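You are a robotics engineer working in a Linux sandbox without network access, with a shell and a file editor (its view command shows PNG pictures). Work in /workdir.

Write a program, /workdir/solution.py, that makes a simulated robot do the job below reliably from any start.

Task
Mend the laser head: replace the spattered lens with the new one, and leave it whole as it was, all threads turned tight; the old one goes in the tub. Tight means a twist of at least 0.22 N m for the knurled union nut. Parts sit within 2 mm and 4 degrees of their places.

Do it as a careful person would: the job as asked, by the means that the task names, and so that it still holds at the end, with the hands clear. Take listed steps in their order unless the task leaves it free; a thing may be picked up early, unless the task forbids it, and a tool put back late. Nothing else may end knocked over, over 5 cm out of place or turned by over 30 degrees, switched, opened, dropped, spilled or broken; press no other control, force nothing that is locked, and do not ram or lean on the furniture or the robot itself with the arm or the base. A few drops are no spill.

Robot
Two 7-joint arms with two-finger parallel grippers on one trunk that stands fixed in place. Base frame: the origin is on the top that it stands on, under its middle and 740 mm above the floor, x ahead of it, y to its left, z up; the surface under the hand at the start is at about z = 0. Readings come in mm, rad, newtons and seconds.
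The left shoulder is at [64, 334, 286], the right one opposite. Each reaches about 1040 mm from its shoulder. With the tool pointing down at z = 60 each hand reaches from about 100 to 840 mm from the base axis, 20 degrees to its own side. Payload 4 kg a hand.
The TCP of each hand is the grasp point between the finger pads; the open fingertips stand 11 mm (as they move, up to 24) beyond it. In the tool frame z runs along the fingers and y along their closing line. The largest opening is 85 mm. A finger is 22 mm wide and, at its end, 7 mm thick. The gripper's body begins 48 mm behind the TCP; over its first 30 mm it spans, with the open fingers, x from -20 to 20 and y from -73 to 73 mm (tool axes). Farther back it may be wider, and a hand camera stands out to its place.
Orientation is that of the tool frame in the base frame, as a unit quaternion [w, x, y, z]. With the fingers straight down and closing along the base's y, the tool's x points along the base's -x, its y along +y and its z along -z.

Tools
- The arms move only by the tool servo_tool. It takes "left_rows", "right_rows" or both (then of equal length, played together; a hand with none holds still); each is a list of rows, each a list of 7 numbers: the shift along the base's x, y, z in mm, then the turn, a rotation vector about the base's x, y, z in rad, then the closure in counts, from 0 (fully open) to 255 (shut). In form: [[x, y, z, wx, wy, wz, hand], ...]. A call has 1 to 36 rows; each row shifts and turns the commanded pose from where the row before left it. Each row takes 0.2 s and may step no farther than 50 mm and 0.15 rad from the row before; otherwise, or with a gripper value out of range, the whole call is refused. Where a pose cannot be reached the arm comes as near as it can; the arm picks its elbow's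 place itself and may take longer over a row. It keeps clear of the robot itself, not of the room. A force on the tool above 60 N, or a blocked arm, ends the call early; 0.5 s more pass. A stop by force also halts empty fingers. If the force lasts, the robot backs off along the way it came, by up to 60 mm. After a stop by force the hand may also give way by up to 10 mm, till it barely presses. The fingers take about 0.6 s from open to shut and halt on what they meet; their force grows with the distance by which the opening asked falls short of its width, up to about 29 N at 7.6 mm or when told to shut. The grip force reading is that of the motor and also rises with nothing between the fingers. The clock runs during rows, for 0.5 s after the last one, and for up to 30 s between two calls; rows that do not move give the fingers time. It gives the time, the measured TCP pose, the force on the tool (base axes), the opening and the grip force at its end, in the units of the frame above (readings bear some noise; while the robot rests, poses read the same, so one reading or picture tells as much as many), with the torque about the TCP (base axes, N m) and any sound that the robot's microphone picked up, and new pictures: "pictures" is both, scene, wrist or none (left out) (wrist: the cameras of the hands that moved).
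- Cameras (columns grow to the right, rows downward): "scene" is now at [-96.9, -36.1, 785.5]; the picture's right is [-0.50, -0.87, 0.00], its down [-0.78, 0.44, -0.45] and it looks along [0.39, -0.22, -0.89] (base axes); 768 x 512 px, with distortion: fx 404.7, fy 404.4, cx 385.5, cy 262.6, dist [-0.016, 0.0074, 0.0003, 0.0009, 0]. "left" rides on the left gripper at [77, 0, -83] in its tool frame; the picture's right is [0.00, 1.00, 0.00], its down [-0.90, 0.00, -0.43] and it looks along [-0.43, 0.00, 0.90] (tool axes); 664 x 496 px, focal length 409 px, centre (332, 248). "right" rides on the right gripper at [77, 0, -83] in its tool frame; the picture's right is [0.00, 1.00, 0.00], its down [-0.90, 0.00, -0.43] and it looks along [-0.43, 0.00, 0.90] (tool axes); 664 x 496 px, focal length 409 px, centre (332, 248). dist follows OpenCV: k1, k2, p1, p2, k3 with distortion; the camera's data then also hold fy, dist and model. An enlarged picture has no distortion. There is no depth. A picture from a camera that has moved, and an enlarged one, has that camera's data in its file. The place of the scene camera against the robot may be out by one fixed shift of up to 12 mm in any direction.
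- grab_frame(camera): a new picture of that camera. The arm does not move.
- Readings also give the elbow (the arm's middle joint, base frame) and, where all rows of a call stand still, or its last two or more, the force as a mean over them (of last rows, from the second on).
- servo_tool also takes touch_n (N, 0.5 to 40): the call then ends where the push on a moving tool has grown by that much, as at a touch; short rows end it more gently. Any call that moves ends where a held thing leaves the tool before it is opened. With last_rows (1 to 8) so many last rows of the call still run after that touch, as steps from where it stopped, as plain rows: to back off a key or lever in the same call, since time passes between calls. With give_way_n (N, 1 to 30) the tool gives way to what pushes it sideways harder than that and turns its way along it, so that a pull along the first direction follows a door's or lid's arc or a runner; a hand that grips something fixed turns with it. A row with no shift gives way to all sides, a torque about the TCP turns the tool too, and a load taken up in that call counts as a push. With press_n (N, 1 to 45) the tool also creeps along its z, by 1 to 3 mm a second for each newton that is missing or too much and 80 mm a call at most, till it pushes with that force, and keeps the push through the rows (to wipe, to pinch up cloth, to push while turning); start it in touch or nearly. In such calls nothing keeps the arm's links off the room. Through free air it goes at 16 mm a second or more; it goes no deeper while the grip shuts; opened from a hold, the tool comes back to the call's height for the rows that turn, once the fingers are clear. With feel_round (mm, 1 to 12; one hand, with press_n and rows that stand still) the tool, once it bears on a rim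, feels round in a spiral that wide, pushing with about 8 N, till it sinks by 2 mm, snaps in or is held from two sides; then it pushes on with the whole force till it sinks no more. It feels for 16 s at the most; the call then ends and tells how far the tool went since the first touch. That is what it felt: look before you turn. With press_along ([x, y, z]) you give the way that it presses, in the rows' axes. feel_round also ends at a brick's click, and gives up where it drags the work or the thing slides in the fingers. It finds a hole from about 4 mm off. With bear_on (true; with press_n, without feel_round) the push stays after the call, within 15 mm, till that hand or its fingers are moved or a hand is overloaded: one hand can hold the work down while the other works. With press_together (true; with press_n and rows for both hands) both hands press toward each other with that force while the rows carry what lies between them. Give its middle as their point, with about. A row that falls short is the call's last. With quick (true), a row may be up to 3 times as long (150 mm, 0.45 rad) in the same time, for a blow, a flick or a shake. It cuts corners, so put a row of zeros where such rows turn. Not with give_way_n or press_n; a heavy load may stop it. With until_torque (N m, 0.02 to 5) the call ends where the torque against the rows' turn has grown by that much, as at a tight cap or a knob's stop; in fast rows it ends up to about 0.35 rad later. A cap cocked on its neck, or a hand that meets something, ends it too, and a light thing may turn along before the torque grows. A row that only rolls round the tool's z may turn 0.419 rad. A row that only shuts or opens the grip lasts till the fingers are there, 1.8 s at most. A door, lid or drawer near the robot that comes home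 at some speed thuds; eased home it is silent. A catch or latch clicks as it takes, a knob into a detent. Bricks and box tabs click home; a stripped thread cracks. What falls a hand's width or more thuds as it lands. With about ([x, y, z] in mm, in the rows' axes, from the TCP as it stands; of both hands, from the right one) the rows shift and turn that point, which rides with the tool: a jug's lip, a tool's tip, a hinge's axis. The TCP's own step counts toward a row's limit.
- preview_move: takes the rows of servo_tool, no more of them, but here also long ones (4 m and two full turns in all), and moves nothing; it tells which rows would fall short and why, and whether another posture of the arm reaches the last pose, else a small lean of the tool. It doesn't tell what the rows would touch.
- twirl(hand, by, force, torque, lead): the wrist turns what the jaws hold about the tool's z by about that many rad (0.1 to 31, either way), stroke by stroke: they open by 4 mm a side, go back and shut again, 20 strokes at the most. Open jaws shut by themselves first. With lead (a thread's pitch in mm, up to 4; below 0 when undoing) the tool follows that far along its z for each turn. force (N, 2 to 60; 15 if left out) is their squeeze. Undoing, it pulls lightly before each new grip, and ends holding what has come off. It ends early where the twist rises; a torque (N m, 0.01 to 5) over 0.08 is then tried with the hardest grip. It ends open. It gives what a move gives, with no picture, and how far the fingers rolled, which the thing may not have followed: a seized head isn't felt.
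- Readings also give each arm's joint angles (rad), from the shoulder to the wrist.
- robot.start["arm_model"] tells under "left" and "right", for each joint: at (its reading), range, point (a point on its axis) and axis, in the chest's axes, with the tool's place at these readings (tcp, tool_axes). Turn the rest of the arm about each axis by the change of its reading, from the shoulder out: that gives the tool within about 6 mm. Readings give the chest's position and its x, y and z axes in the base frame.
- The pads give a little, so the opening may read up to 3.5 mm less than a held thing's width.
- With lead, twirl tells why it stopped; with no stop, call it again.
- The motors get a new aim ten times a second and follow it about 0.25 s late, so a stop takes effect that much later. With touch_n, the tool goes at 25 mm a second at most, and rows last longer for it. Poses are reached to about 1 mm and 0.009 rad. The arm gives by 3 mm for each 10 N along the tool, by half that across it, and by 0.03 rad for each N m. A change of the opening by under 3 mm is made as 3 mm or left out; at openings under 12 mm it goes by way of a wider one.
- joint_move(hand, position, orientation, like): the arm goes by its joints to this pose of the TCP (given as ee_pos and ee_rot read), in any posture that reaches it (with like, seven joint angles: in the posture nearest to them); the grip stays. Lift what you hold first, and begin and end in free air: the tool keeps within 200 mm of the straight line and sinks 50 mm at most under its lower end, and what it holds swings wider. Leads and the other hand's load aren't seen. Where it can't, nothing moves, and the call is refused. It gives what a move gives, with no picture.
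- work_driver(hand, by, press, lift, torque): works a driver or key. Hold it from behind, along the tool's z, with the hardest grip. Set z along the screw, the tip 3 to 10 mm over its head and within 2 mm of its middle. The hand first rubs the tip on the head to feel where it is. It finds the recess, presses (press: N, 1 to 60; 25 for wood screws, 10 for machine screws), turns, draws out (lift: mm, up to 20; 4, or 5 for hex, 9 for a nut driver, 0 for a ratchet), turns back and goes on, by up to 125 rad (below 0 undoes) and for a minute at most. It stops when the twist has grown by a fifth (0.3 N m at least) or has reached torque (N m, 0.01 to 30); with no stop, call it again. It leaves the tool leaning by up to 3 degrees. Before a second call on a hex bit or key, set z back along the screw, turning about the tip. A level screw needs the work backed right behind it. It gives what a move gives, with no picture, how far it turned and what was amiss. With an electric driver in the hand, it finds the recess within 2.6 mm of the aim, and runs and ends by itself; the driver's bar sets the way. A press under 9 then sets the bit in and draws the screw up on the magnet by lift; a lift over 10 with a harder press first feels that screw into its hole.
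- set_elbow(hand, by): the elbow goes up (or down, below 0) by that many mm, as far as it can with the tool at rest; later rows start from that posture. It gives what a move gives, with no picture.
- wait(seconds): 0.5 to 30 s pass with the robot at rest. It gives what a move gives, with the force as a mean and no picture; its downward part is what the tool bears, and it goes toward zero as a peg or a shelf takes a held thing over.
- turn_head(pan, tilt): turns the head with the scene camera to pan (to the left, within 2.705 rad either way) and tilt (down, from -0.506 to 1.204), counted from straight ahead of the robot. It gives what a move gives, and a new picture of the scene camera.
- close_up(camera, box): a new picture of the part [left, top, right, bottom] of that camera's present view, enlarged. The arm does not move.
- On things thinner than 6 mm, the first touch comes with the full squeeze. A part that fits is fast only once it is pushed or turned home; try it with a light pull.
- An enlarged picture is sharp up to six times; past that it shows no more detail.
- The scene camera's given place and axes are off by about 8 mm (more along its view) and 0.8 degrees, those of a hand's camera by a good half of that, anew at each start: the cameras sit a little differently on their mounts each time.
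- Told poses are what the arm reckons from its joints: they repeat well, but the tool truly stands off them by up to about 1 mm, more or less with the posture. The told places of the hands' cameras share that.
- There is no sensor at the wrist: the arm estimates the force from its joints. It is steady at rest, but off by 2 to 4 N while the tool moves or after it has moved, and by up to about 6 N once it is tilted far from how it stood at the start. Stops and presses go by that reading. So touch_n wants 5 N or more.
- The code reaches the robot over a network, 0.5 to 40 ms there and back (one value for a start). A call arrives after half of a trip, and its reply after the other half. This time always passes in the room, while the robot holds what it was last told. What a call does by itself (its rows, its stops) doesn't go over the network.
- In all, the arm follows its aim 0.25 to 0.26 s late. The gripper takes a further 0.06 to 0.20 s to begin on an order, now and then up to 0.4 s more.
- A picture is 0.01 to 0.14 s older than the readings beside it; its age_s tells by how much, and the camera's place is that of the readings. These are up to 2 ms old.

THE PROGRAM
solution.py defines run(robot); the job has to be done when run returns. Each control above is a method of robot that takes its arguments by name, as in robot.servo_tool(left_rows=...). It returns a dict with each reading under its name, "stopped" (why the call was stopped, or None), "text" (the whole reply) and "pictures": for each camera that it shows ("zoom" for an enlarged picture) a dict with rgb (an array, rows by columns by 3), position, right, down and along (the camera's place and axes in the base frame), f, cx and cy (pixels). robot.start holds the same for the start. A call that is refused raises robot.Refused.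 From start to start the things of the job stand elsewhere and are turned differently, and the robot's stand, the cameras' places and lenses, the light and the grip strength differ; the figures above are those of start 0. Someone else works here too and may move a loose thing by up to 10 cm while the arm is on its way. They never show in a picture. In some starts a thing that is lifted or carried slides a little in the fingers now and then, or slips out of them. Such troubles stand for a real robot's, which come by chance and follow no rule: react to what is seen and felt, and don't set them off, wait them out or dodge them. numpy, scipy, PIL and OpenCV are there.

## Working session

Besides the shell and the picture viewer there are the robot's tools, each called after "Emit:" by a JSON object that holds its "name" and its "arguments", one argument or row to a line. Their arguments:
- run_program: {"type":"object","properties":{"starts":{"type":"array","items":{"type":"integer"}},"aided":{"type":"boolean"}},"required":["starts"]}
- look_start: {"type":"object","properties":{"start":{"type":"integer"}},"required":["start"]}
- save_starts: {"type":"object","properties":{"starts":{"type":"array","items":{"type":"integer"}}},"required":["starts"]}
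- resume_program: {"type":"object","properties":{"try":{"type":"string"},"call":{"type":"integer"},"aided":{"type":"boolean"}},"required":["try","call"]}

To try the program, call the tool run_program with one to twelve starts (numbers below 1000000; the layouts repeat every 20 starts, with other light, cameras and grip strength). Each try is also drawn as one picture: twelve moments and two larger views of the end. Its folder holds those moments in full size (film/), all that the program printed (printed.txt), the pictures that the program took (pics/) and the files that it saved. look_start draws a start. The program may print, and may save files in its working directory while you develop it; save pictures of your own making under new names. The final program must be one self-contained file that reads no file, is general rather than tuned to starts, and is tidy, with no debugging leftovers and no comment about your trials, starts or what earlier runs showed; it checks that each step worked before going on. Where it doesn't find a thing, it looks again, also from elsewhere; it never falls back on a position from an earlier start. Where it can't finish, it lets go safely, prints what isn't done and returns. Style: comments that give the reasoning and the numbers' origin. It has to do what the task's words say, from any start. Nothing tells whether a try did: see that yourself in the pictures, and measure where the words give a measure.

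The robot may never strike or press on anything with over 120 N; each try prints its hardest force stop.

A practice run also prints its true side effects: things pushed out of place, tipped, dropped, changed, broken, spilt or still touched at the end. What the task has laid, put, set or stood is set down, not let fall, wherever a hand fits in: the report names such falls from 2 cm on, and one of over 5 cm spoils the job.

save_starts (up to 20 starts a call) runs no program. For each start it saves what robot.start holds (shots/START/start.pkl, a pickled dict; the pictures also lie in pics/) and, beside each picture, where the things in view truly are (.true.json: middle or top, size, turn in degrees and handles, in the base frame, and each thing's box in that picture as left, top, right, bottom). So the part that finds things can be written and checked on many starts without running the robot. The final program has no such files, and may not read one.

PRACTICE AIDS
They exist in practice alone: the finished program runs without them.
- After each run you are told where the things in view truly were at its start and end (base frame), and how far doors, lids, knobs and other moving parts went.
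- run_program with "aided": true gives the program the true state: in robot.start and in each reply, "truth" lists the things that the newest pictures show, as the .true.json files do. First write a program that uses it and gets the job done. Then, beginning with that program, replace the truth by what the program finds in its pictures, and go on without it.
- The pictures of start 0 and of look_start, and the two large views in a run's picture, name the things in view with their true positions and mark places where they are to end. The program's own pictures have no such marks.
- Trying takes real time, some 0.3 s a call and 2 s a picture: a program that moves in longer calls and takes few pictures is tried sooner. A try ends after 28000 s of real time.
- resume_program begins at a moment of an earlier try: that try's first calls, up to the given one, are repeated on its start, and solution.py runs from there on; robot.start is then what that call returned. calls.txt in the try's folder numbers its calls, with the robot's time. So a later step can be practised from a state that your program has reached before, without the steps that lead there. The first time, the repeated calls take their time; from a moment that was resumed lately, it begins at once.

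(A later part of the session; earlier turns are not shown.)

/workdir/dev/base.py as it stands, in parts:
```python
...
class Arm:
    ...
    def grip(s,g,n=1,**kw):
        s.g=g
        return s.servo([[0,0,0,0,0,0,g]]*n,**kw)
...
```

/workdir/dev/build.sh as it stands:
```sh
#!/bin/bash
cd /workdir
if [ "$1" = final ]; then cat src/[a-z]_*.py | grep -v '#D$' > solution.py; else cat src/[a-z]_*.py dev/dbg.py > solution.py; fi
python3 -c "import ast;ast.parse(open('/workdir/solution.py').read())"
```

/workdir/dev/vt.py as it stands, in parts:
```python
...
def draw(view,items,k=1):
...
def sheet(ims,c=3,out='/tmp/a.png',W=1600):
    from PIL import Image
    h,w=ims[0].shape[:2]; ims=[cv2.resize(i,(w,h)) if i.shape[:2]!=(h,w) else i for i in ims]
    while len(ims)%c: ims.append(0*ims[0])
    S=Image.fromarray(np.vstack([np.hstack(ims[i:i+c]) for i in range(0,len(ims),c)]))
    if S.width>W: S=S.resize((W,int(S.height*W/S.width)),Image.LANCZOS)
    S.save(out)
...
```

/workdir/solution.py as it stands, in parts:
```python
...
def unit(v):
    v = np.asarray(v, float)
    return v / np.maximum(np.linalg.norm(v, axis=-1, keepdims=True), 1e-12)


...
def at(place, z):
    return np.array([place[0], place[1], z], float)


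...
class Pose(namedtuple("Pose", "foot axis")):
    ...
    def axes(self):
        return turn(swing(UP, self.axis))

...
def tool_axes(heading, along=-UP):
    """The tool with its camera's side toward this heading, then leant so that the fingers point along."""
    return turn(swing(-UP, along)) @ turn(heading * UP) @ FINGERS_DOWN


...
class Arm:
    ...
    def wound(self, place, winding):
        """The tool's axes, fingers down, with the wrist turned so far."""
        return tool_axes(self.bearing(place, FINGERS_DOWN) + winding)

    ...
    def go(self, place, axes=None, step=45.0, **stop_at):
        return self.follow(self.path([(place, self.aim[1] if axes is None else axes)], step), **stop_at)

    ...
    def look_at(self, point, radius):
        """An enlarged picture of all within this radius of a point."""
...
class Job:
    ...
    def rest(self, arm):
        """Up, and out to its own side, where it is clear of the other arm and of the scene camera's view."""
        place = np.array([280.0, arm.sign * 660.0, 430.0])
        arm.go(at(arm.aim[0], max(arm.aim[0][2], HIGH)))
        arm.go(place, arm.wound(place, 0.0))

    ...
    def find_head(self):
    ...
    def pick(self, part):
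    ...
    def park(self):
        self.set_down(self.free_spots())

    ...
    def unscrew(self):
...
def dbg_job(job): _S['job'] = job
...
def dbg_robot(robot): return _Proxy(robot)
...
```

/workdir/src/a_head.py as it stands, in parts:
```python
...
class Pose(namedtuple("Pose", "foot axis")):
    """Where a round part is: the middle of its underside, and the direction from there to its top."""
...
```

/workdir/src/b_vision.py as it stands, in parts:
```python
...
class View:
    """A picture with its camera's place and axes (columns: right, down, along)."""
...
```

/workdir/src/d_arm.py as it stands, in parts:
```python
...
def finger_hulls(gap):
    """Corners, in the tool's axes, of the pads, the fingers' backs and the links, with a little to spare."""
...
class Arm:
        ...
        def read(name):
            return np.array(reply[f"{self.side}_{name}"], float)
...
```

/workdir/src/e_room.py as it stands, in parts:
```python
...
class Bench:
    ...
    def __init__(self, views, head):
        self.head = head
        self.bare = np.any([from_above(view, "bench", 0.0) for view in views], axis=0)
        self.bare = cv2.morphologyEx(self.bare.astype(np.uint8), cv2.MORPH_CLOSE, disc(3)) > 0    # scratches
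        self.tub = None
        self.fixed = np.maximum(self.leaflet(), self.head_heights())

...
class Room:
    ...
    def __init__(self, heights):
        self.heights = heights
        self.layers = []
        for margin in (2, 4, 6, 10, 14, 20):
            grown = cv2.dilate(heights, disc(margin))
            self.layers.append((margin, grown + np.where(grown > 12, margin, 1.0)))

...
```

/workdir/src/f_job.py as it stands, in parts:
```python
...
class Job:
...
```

```bash
cd /workdir; wc -l src/*; grep -v -E " (pic|judge) " runs/012_start0/out.txt | cut -c1-220; echo; grep -v -E " (pic|judge) " runs/012_start7/out.txt | grep -v regrip | cut -c1-220 | head -80
```

```text
   90 src/a_head.py
  242 src/b_vision.py
   86 src/c_find.py
  174 src/d_arm.py
  113 src/e_room.py
  516 src/f_job.py
 1221 total
  42.2 #32 calib left [-6.88 -5.92  7.39] [-12.8   -0.04   1.79] [ 275.17 -100.07    0.  ] [-0.19  0.12  0.16 -0.28 -0.03  0.01  0.11 -0.05  0.04 -0.06 -0.24  0.11  0.09  0.07  0.05  0.07] 0.76
  42.2 #32 leaflet 173 252 -1.0
  42.2 #32 spot new lens [(array([457., -84.,   2.]), np.float64(0.78)), (array([457., -84.,   1.]), np.float64(0.85))]
  52.6 #37    stopped: stopped in row 8 (left hand): the force on the tool changed by as much as was asked; the commanded pose now lies on the row's line, as far a
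  52.6 #37 tip [ 275.  -100.3  143.9] [-0.7  0.2  2.5]
  57.2 #42 regrip [ 275.3 -100.2  146.8] 51.5 [-1.3  0.8  6.3]
  69.7 #48 regrip [ 274.7 -100.   144.2] 54.1 [-1.   0.   1.6]
  81.9 #54 regrip [ 275.4 -100.3  145.3] 54.1 [-0.9  0.3  1.2]
  95.7 #60 regrip [274.9 -99.8 145.6] 53.6 [0.2 0.8 2.8]
 107.9 #66 regrip [ 275.5 -100.2  145.7] 53.1 [0.5 0.7 3.7]
 113.2 #68 pull 0.1 0.3 [  0.8  -0.3 -10.1]
 122.1 #74 regrip [ 275.  -100.4  144.8] 53.6 [ 1.2  0.9 -0.1]
 127.4 #76 pull 3.9 -0.3 [-0.2  1.1 -0.8]
 128.1 #78 GRIP union nut c [275.   -99.82 123.91] tilt 0.52 sure 0.84 ERR [ 0.   0.2 -0.1] true tilt 0
 128.1 #78    in hand [ 0.05 -0.14 43.09] [0.07 0.59]
 130.1 #80 GRIP union nut c [274.95 -99.58 149.2 ] tilt 0.48 sure 0.93 ERR [-0.   0.4 -0.8] true tilt 0
 130.1 #80    in hand [ 0.05 -0.12 43.09] [-0.2   0.44]
 132.7 #82 GRIP union nut c [275.02 -99.68 234.3 ] tilt 0.77 sure 0.81 ERR [0.  0.3 0.3] true tilt 1
 132.7 #82    in hand [ 0.1  -0.07 43.  ] [-0.19  0.37]
 132.7 #84 best left -13.16 [ 136.2  -100.04   43.  ] -0.17 [-0.01  0.   -1.  ] 45
 142.0 #87 GRIP union nut c [136.66 -99.85  28.92] tilt 0.39 sure 0.72 ERR [-0.3  0.2 -0.1] true tilt 1
 142.0 #87    in hand [ 0.11  0.01 42.98] [-0.06 -0.13]
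 145.4 #89    stopped: stopped in row 9 (left hand): the force on the tool changed by as much as was asked; the commanded pose now lies on the row's line, as far a
 145.4 #89 set down union nut [ 136. -100.    0.] -0.38
 147.3 #92 SEE union nut c [136.41 -99.48  17.09] tilt 0.32 sure 0.71 ERR [ 0.4 -0.5 -0.9] true tilt 0
 148.5 #95 best left 2.07 [ 275.17 -100.07  158.19] 0.07 [ 0.  0. -1.] 128
 151.1 #97 SEE nozzle c [274.21 -99.57 149.35] tilt 0.19 sure 0.89 ERR [-0.8  0.4 -0.6] true tilt 0
 158.0 #102 GRIP nozzle c [ 274.35 -100.1   171.34] tilt 0.41 sure 0.87 ERR [ 0.4 -0.1  0.3] true tilt 0
 158.0 #102    in hand [ 0.66 -0.3  49.46] [-0.2   0.54]
 158.0 #104 best left -12.66 [ 409.9  -183.49   49.46] -0.07 [-0.01 -0.   -1.  ] 48
 163.3 #107 GRIP nozzle c [ 409.79 -183.42   53.88] tilt 0.16 sure 0.85 ERR [-0.2 -0.4 -0.1] true tilt 0
 163.3 #107    in hand [ 0.6  -0.25 49.41] [-0.12  0.48]
 166.9 #109    stopped: stopped in row 9 (left hand): the force on the tool changed by as much as was asked; the commanded pose now lies on the row's line, as far a
 166.9 #109 set down nozzle [ 410. -184.    0.] 0.48
 169.3 #112 SEE nozzle c [ 409.8  -183.49   40.53] tilt 0.42 sure 0.86 ERR [-0.2  0.5 -1.5] true tilt 0
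 170.5 #115 best left 20.07 [ 275.17 -100.07  127.66] 0.07 [ 0.  0. -1.] 106
 172.8 #117 SEE spattered lens c [275.09 -99.96 106.37] tilt 0.18 sure 0.93 ERR [ 0.1  0.  -0.6] true tilt 0
 180.4 #124 tub (array([ 275., -286.]), np.float64(1.5707963267948966))
 180.4 #125 GRIP spattered lens c [ 276.08 -281.24  149.74] tilt 0.5 sure 0.93 ERR [ 1.1 -1.2  0.7] true tilt 0
 180.4 #125    in hand [ 1.33 -0.04 27.16] [-0.19 -0.34]
 180.4 #127 best left 7.39 [ 273.82 -285.55   31.17] 0.72 [ 0.    0.01 -1.  ] 9
 184.9 #130 GRIP spattered lens c [ 275.64 -286.39   24.12] tilt 1.31 sure 0.81 ERR [ 1.6 -0.4  1.1] true tilt 0
 184.9 #130    in hand [ 1.65 -0.05 26.77] [-0.56  0.86]
 188.3 #132    stopped: stopped in row 9 (left hand): the force on the tool changed by as much as was asked; the commanded pose now lies on the row's line, as far a
 188.3 #132 set down spattered lens [ 275. -286.    4.] 1.81
 190.4 #135 SEE spattered lens c [ 273.42 -285.15   10.84] tilt 0.69 sure 0.73 ERR [ 0.4 -0.2 -1.2] true tilt 0
 191.3 #138 best left 2.03 [457.37 -84.19  30.05] 0.03 [-0.01  0.01 -1.  ] 90
 194.5 #140 SEE new lens c [458.58 -84.36   7.71] tilt 0.47 sure 0.89 ERR [ 0.6 -0.4 -0.3] true tilt 0
 199.4 #145 GRIP new lens c [459.17 -85.35  29.52] tilt 0.63 sure 0.91 ERR [ 1.2 -1.4  0.5] true tilt 1
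 199.4 #145    in hand [ 1.41  0.07 27.26] [-1.58 -0.16]
 203.5 #149 GRIP new lens c [ 275.1  -100.1   131.56] tilt 1.59 sure 0.9 ERR [ 1.1 -1.1  1.6] true tilt 1
 203.5 #149    in hand [ 1.38  0.11 27.32] [-1.72 -1.37]
 204.8 #151 GRIP new lens c [275.14 -99.98 116.31] tilt 0.26 sure 0.92 ERR [ 1.1 -1.   1.3] true tilt 1
 204.8 #151    in hand [ 1.6   0.08 27.06] [-1.86 -1.37]
 207.7 #153    stopped: stopped in row 8 (left hand): the force on the tool changed by as much as was asked; the commanded pose now lies on the row's line, as far a
 207.7 #153 on head new lens 1.61 [ 1.2 -1.3  2.3]
 209.8 #156 SEE new lens c [ 274.89 -100.36  106.41] tilt 0.39 sure 0.92 ERR [-0.1 -0.4 -0.6] true tilt 0
 209.8 #157 head [ 274.9  -100.27   -0.  ] 0.92
 211.4 #160 best left 2.07 [ 409.76 -183.44   48.71] -0.07 [ 0.   -0.01 -1.  ] 107
 213.6 #162 SEE nozzle c [ 409.63 -183.41   40.3 ] tilt 0.27 sure 0.87 ERR [-0.4  0.6 -1.7] true tilt 0
 220.5 #167 GRIP nozzle c [ 410.2  -184.16   63.01] tilt 0.23 sure 0.85 ERR [ 0.2 -0.2  1. ] true tilt 0
 220.5 #167    in hand [ 1.78 -0.01 47.9 ] [0.42 0.07]
 224.6 #171 GRIP nozzle c [274.08 -99.79 174.93] tilt 0.56 sure 0.88 ERR [0.1 0.2 0.9] true tilt 0
 224.6 #171    in hand [ 1.79 -0.05 47.86] [0.41 0.09]
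 226.1 #173 GRIP nozzle c [ 274.77 -100.35  159.73] tilt 0.41 sure 0.88 ERR [-0.2 -0.3  0.7] true tilt 0
 226.1 #173    in hand [ 1.86 -0.07 47.97] [0.27 0.11]
 229.4 #175    stopped: stopped in row 8 (left hand): the force on the tool changed by as much as was asked; the commanded pose now lies on the row's line, as far a
 229.4 #175 on head nozzle 0.63 [-0.8 -0.5 -1.2]
 231.8 #178 SEE nozzle c [274.31 -99.58 149.14] tilt 0.19 sure 0.84 ERR [ 0.3  0.4 -0.9] true tilt 0
 231.8 #179 head [274.68 -99.93   0.  ] 0.77
 233.2 #182 best left 2.09 [136.46 -99.34  44.  ] 0.09 [-0.   -0.01 -1.  ] 112
 235.8 #184 SEE union nut c [136.41 -99.52  17.11] tilt 0.3 sure 0.72 ERR [ 0.4 -0.5 -0.9] true tilt 0
 241.2 #189 GRIP union nut c [ 136.67 -100.1    38.04] tilt 0.49 sure 0.83 ERR [-0.3 -0.1  0. ] true tilt 0
 241.2 #189    in hand [ 0.97 -0.03 44.07] [-0.07 -0.04]
 248.4 #193 GRIP union nut c [275.04 -99.64 219.67] tilt 0.27 sure 0.86 ERR [ 0.   0.4 -0.3] true tilt 0
 248.4 #193    in hand [ 0.9  -0.03 44.13] [-0.01  0.16]
 250.3 #195 GRIP union nut c [275.07 -99.68 191.22] tilt 0.4 sure 0.85 ERR [0.1 0.3 0.2] true tilt 0
 250.3 #195    in hand [ 0.89 -0.05 44.08] [0.23 0.27]
 260.1 #198    stopped: stopped in row 2 (left hand): the force on the tool changed by as much as was asked; the commanded pose now lies on the row's line, as far a
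 260.1 #198 on head union nut 0.13 [ 1.1 -0.2 -0.2]
 261.9 #201 SEE union nut c [275.04 -99.75 119.38] tilt 0.81 sure 0.73 ERR [ 0.   0.3 -0.6] true tilt 0
 261.9 #202 head [ 274.23 -100.      0.  ] 0.43
 267.9 #207    stopped: stopped in row 8 (left hand): the force on the tool changed by as much as was asked; the commanded pose now lies on the row's line, as far a
 267.9 #207 tip [ 274.6 -100.6  144. ] [ 1.2 -0.3  2.2]
 272.2 #212 regrip [ 274.9 -100.3  146.5] 53.6 [ 3.5 -1.9  1. ]
 276.4 #213 stroke 0 False -2.4 [-0.01 -0.3  -0.14] [ 1.4 -1.   2.3]
 284.7 #218 regrip [ 274.9 -100.2  145.8] 53.1 [ 3.7 -2.9  0.6]
 288.9 #219 stroke 1 False -2.4 [ 0.   -0.25 -0.14] [ 0.7 -1.7  1.5]
 297.3 #224 regrip [ 275.4 -100.   146.4] 53.6 [-0.4  0.2  1.7]
 301.5 #225 stroke 2 False -2.4 [-0.03 -0.03 -0.06] [-0.6 -0.2  0.3]
 309.6 #230 regrip [275.2 -99.9 146.6] 53.6 [ 0.4 -0.5  1.7]
 313.9 #231 stroke 3 False -2.4 [ 0.02  0.17 -0.09] [ 0.6 -0.5  1.6]
 322.1 #236 regrip [275.2 -99.8 148. ] 52.4 [-2.4  1.   5.2]
 326.9 #237 stroke 4 False -2.4 [-0.01  0.11 -0.09] [0.5 1.9 5.2]
 335.5 #242 regrip [275.3 -99.4 146.9] 52.4 [ 0.5 -2.1  3. ]
 337.0 #243    stopped: stopped in row 4 (left hand): the torque grew by the amount asked; the commanded pose is now the measured one
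 337.0 #243 stroke 5 True 1.34 [-0.08  0.09 -0.11] [-0.5  0.7  4.1]
 342.4 #248 regrip [275.2 -99.6 146.6] 52.0 [ 0.2 -0.2  3.9]
 343.1 #249 tight [0.11 0.14 0.13] -1.12
 343.8 #250 tight [ 0.23 -0.14  0.08] -1.14
 344.5 #251 tight [ 0.31 -0.12  0.04] -1.16
 345.2 #252 tight [ 0.25 -0.08 -0.07] -1.18
 345.9 #253 tight [ 0.37 -0.06 -0.12] -1.21
 346.9 #254 tight [ 0.41  0.06 -0.09] -1.23
 347.6 #255 tight [0.37 0.09 0.  ] -1.24
 348.3 #256 tight [ 0.34  0.1  -0.06] -1.26
 350.3 #259 head [ 275.19 -100.03    0.  ] 0.87
 356.4 #261 DONE

  40.2 #32 calib left [ -1.29   4.27 -11.28] [-8.63 -4.17 -3.62] [224.7  100.47   0.  ] [ 0.03 -0.13 -0.19 -0.08  0.1   0.   -0.02  0.13  0.03 -0.12 -0.03  0.06  0.03  0.08  0.05  0.05] 0.7
  40.2 #32 leaflet 171 96 -5.0
  40.2 #32 spot new lens [(array([83., 57., 18.]), np.float64(0.5)), (array([93., 58.,  5.]), np.float64(0.53)), (array([89., 59.,  2.]), np.float64(0.82)), (array([89., 60.,  3.]), np.float64(0.81))]
  51.8 #37    stopped: stopped in row 8 (left hand): the force on the tool changed by as much as was asked; the commanded pose now lies on the row's line, as far a
  51.8 #37 tip [224.9  99.9 143.5] [ 0.7  1.1 -0.5]
 117.0 #68 pull 0.0 0.1 [  2.3  -1.8 -11. ]
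 132.5 #76 pull 4.6 -0.8 [ 0.1  0.3 -1.4]
 133.2 #78 GRIP union nut c [224.67 100.03 124.06] tilt 0.42 sure 0.95 ERR [-0.3  0.   0.1] true tilt 0
 133.2 #78    in hand [-0.38  0.08 42.94] [0.41 0.11]
 135.2 #80 GRIP union nut c [224.55 100.28 149.8 ] tilt 1.39 sure 0.96 ERR [-0.4  0.3 -0.2] true tilt 0
 135.2 #80    in hand [-0.43  0.03 42.79] [1.41 0.18]
 137.7 #82 GRIP union nut c [225.14 100.36 234.49] tilt 0.44 sure 0.82 ERR [ 0.1  0.4 -0.5] true tilt 0
 137.7 #82    in hand [-0.3   0.12 43.01] [-0.44 -0.07]
 137.7 #84 best left -8.09 [120.37 -14.51  43.01] 0.36 [-0.    0.01 -1.  ] 38
 146.7 #87 GRIP union nut c [120.43 -14.68  29.28] tilt 3.51 sure 0.75 ERR [0.4 0.3 0.3] true tilt 0
 146.7 #87    in hand [-0.76  0.29 42.79] [ 3.12 -0.93]
 149.7 #89    stopped: stopped in row 8 (left hand): the force on the tool changed by as much as was asked; the commanded pose now lies on the row's line, as far a
 149.7 #89 set down union nut [120. -14.   0.] 0.33
 151.6 #92 SEE union nut c [118.48 -13.21  17.06] tilt 0.48 sure 0.7 ERR [-0.5  0.8 -0.9] true tilt 0
 153.0 #95 best left 2.08 [224.7  100.47 158.19] -0.08 [ 0.  0. -1.] 114
 155.7 #97 SEE nozzle c [224.56 100.79 149.1 ] tilt 0.13 sure 0.71 ERR [-0.4  0.8 -0.9] true tilt 0
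 162.7 #102 GRIP nozzle c [224.38  99.85 170.21] tilt 0.58 sure 0.75 ERR [-0.6  0.8  0.2] true tilt 0
 162.7 #102    in hand [ 0.73  0.06 49.39] [-0.57 -0.13]
 162.7 #103    preview: left hand would fall short: row 4, 5, 6 (row 4: the arm would meet the other arm; short by 34.0 mm and 0.0 rad; another posture of the arm r
 162.7 #105 best left -7.64 [ 223.84 -219.82   49.39] 0.24 [-0.    0.01 -1.  ] 36
 167.3 #106    stopped: stopped in row 16 (left hand): the held thing left the tool; the commanded pose is now the measured one
 167.3 #106 SETBACK the nozzle slipped out of the fingers
 170.6 #111 best left 2.02 [ 224.45 -224.88  109.  ] -0.02 [ 0.   -0.01 -1.  ] 113
 172.1 #113 SEE nozzle c [ 223.13 -225.59   97.42] tilt 3.63 sure 0.12 ERR [ 0.1 -3.6 55.4] true tilt 0
 172.1 #113 spot nozzle [(array([ 223., -221.,   -2.]), np.float64(0.72))]
 173.3 #116 best left 2.02 [ 222.99 -221.12   48.25] -0.02 [-0.   -0.01 -1.  ] 109
 174.8 #118 SEE nozzle c [ 223.14 -221.01   40.68] tilt 0.4 sure 0.7 ERR [ 0.1  1.  -1.3] true tilt 0
 182.3 #123 GRIP nozzle c [ 223.45 -221.86   62.27] tilt 0.13 sure 0.86 ERR [-0.6  1.1  0.3] true tilt 0
 182.3 #123    in hand [ 1.01 -0.07 48.34] [0.2  0.14]
 182.3 #124    preview: left hand would fall short: row 3, 4, 5 (row 3: the arm would meet the other arm; short by 22.0 mm and 0.0 rad; another posture of the arm r
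 182.3 #126 best left -7.64 [ 223.45 -218.95   48.33] 0.24 [-0. -0. -1.] 36
 186.3 #129 GRIP nozzle c [ 224.12 -219.43   53.22] tilt 0.25 sure 0.82 ERR [ 0.1  0.6 -0.8] true tilt 0
 186.3 #129    in hand [ 1.08 -0.03 48.38] [0.06 0.1 ]
 189.7 #131    stopped: stopped in row 8 (left hand): the force on the tool changed by as much as was asked; the commanded pose now lies on the row's line, as far a
 189.7 #131 set down nozzle [ 224. -220.    0.] -0.48
 192.5 #134 SEE nozzle c [ 224.15 -219.6    40.35] tilt 0.37 sure 0.75 ERR [-0.8  1.4 -1.6] true tilt 0
 193.7 #137 best left 20.08 [224.7  100.47 127.66] -0.08 [ 0.  0. -1.] 94
 196.9 #139 SEE spattered lens c [224.57 100.11 106.43] tilt 0.23 sure 0.9 ERR [-0.4  0.1 -0.6] true tilt 0
 204.7 #146 tub (array([224., -84.]), np.float64(1.5707963267948966))
 204.7 #147 GRIP spattered lens c [224.96 -79.84 150.41] tilt 1.08 sure 0.91 ERR [-0.  -0.8  1.4] true tilt 0
 204.7 #147    in hand [ 1.37  0.15 27.09] [-0.33 -0.84]
 204.7 #149 best left 7.36 [222.83 -83.61  31.09] 0.69 [ 0.    0.02 -1.  ] 9
 209.1 #152 GRIP spattered lens c [224.45 -84.01  23.65] tilt 1.31 sure 0.81 ERR [ 0.5 -1.   1.6] true tilt 1
 209.1 #152    in hand [ 1.59  0.08 26.83] [-0.53  0.65]
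 212.3 #154    stopped: stopped in row 9 (left hand): the force on the tool changed by as much as was asked; the commanded pose now lies on the row's line, as far a
 212.3 #154 set down spattered lens [224. -84.   4.] 1.46
 214.2 #157 SEE spattered lens c [222.49 -83.02  11.19] tilt 0.8 sure 0.75 ERR [-0.5  1.  -0.8] true tilt 0
 215.1 #160 best left 2.08 [88.29 59.2  30.32] -0.08 [ 0.01  0.01 -1.  ] 82
 218.7 #161 MOVED knurled union nut [119. -14.  18.] [  87. -102.   18.] 0 hand [223.8 -82.5  56.2]
 218.7 #162 SEE new lens c [87.39 59.34  7.43] tilt 0.22 sure 0.86 ERR [-0.6  0.3 -0.6] true tilt 0
 224.1 #167 GRIP new lens c [87.36 58.38 28.53] tilt 1.44 sure 0.86 ERR [-0.6 -0.6  1.5] true tilt 0
 224.1 #167    in hand [ 1.11  0.3  27.16] [-1.17 -1.62]
 225.8 #169    stopped: stopped in row 5 (left hand): the held thing left the tool; the commanded pose is now the measured one
 225.8 #169 SETBACK the new lens slipped out of the fingers
 229.3 #174 best left 2.11 [ 87.41  58.57 147.38] -0.11 [-0.02 -0.02 -1.  ] 107
 230.8 #176 SEE new lens c [ 86.9   58.17 126.23] tilt 1.76 sure 0.0 ERR [ -4.1  -0.8 118.2] true tilt 0
 230.8 #176 spot new lens [(array([90., 56.,  4.]), np.float64(0.53))]
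 230.8 #176 SETBACK no hand gets at the new lens
 232.9 #178 SETBACK no hand gets at the new lens
 234.6 #180 SETBACK no hand gets at the new lens
 236.3 #182 SETBACK no hand gets at the new lens
 238.0 #184 SETBACK no hand gets at the new lens
 239.7 #186 SETBACK no hand gets at the new lens
 241.5 #188 CRASH Traceback (most recent call last):
  File "solution.py", line 1264, in run
    try: _run(robot)
         ~~~~^^^^^^^
  File "solution.py", line 1216, in run
    job.move(job.new, job.put_on_head)
    ~~~~~~~~^^^^^^^^^^^^^^^^^^^^^^^^^^
  File "solution.py", line 1136, in move
    raise Trouble(f"the {part.name} could not be moved")
<run_path>.Trouble: the new lens could not be moved
```

```bash
cd /workdir; cat >> dev/vt.py <<'E'
def dbg_truth(*a): pass
exec(open('/workdir/src/e_room.py').read()); exec(open('/workdir/src/f_job.py').read())
def load(run):
    L=[]
    with open(f'/workdir/runs/{run}/log.pkl','rb') as f:
        while True:
            try: L.append(pickle.load(f))
            except EOFError: return L
def viewof(e):
    pic=dict(e['pic']); pic['rgb']=cv2.imdecode(pic['rgb'],1)
    return View(pic,e['eye'],e['axes'],e['green'],[e['place']+h@e['R'].T for h in finger_hulls(e['gap'])])
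class _R: pass
def parts():
    import types
    j=Job.__new__(Job); A=globals()['Arm']; globals()['Arm']=lambda *a:None
    Job.__init__(j,None); globals()['Arm']=A
    return {p.name:p for p in j.parts}
E
cat > dev/sh.py <<'E'
exec(open('/workdir/dev/vt.py').read())
ims=[]; P=parts()
for a in sys.argv[1:]:
    if '_' in a: L=load(a); continue
    e=L[int(a.rstrip('p'))]; v=viewof(e)
    im=draw(v,[(P[n].shape,Pose(*p)) for n,p in e['poses'].items() if p and n!=e['load']] if a.endswith('p') else [])
    cv2.putText(im,'%s %s'%(a,e['tag']),(5,20),0,0.6,(255,255,0),2); ims.append(im)
sheet(ims,c=2 if len(ims) in(2,4) else 3 if len(ims)>1 else 1)
E
grep -A8 "#175" runs/012_start7/out.txt | cut -c1-200 | head -12; grep -E "pic" runs/012_start7/out.txt | tail -3;  python3 dev/sh.py 012_start7 0 1 2 3 -2 -1
```

```text
 218.7 #162 pic 26 see
 224.1 #167 pic 27 check_grip
 230.8 #176 pic 28 see
```

View /tmp/a.png

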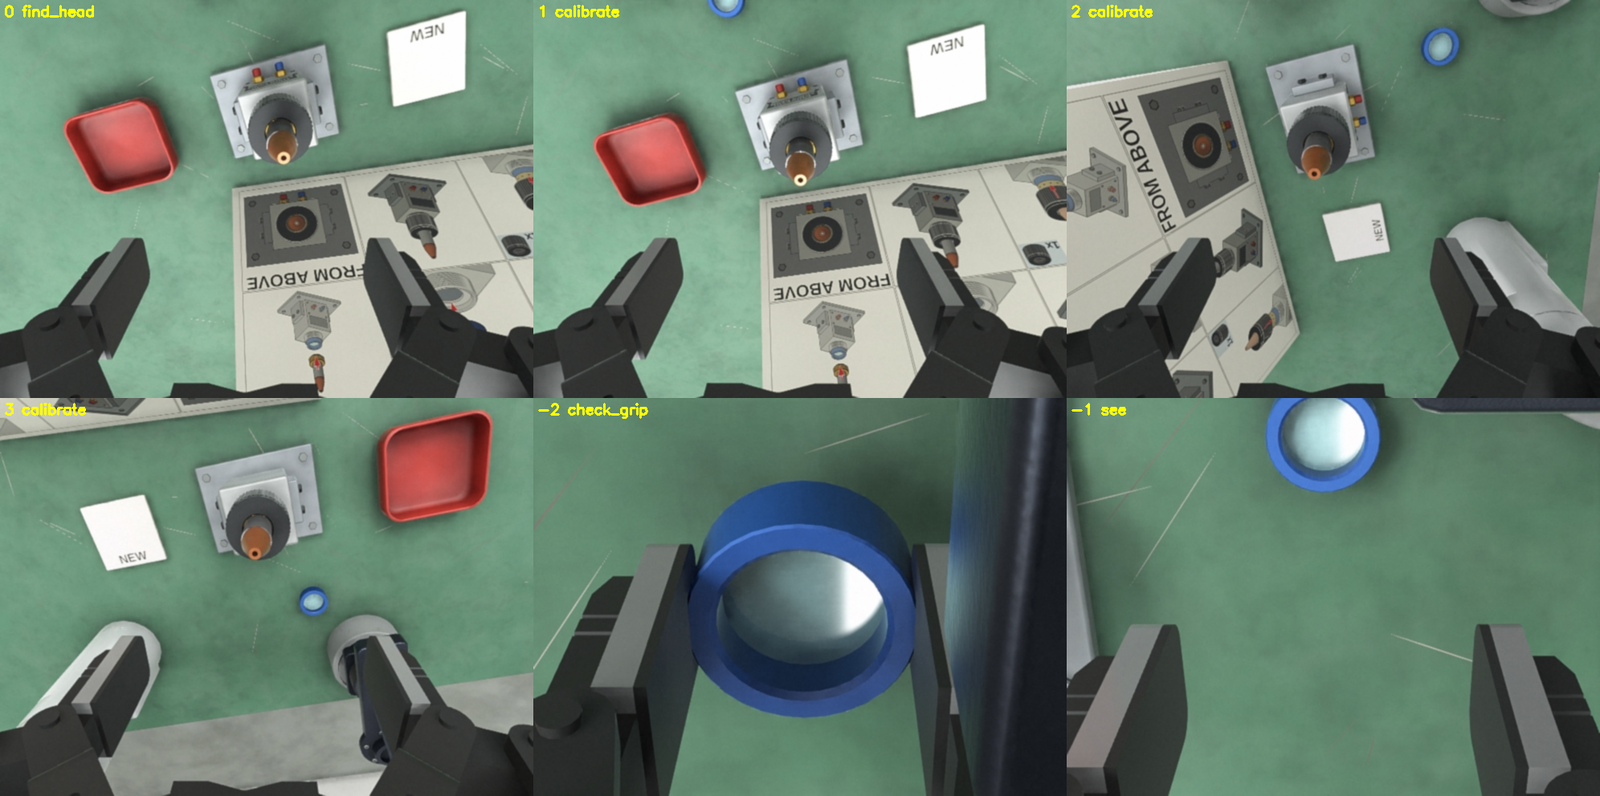

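```bash
cd /workdir; cat > dev/x1.py <<'E'
def _show(job):
    L,R=job.arms; part=L.load
    L.go(at(L.aim[0],300)); P=np.array([300.,-20,330])
    L.go(P,tool_axes(-np.pi/2,unit([0,-1,-0.05])),step=20)
    foot=L.place+L.axes@L.grip.foot
    for k,(off,al) in enumerate((([0,-50,-45],[0,1,-0.02]),([0,-70,20],[0,1,-0.02]))):
        R.go(foot+off,tool_axes(np.pi/2,unit(al))); R.look_at(foot,part.shape.radius+12)
    R.go(np.array([300.,-300,430]),tool_axes(np.pi/2)); job.rest(R)
    L.go(P,L.wound(P,0),step=20)
def _run(robot):
    robot = dbg_robot(robot); job = Job(robot); dbg_job(job)
    job.find_head()
    job.pick(job.new); _show(job); job.park()
    job.unscrew(); _show(job); job.park()
    job.pick(job.nozzle); _show(job); job.park()
    job.pick(job.old); _show(job); job.park()
E
dev/build.sh; cat dev/x1.py >> solution.py
```

```text
(no output)
```

Emit:
{"name": "run_program", "arguments": {
  "starts": [0],
  "aided": true
}}

```text
start 0: the program ran to its end; ended at 313 s after 192 calls; force stops 0; side effects: none; picture: runs/013_start0/film.png
truly, at the start (base frame, mm): new lens middle [458.0, -84.0, 8.0], turned 133.0 degrees; welding nozzle middle [275.0, -100.0, 150.0], turned -90.0 degrees; knurled union nut middle [275.0, -100.0, 114.0], turned -90.0 degrees; used tub top [275.0, -285.0, 4.0], turned -90.0 degrees; tub middle [275.0, -285.0, 16.0], turned -90.0 degrees; laser head leaflet middle [618.0, -176.0, 133.0], turned -92.0 degrees
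truly, at the end (base frame, mm): new lens middle [136.0, -99.0, 8.0], turned 88.0 degrees; welding nozzle middle [412.0, -21.0, 42.0], turned -116.0 degrees; knurled union nut middle [414.0, -148.0, 18.0], turned -26.0 degrees; spattered lens middle [146.0, 9.0, 8.0], turned -121.0 degrees; used tub top [275.0, -285.0, 4.0], turned -90.0 degrees; optics pad middle [270.0, 70.0, 3.0], turned -90.0 degrees; tub middle [275.0, -285.0, 16.0], turned -90.0 degrees
```

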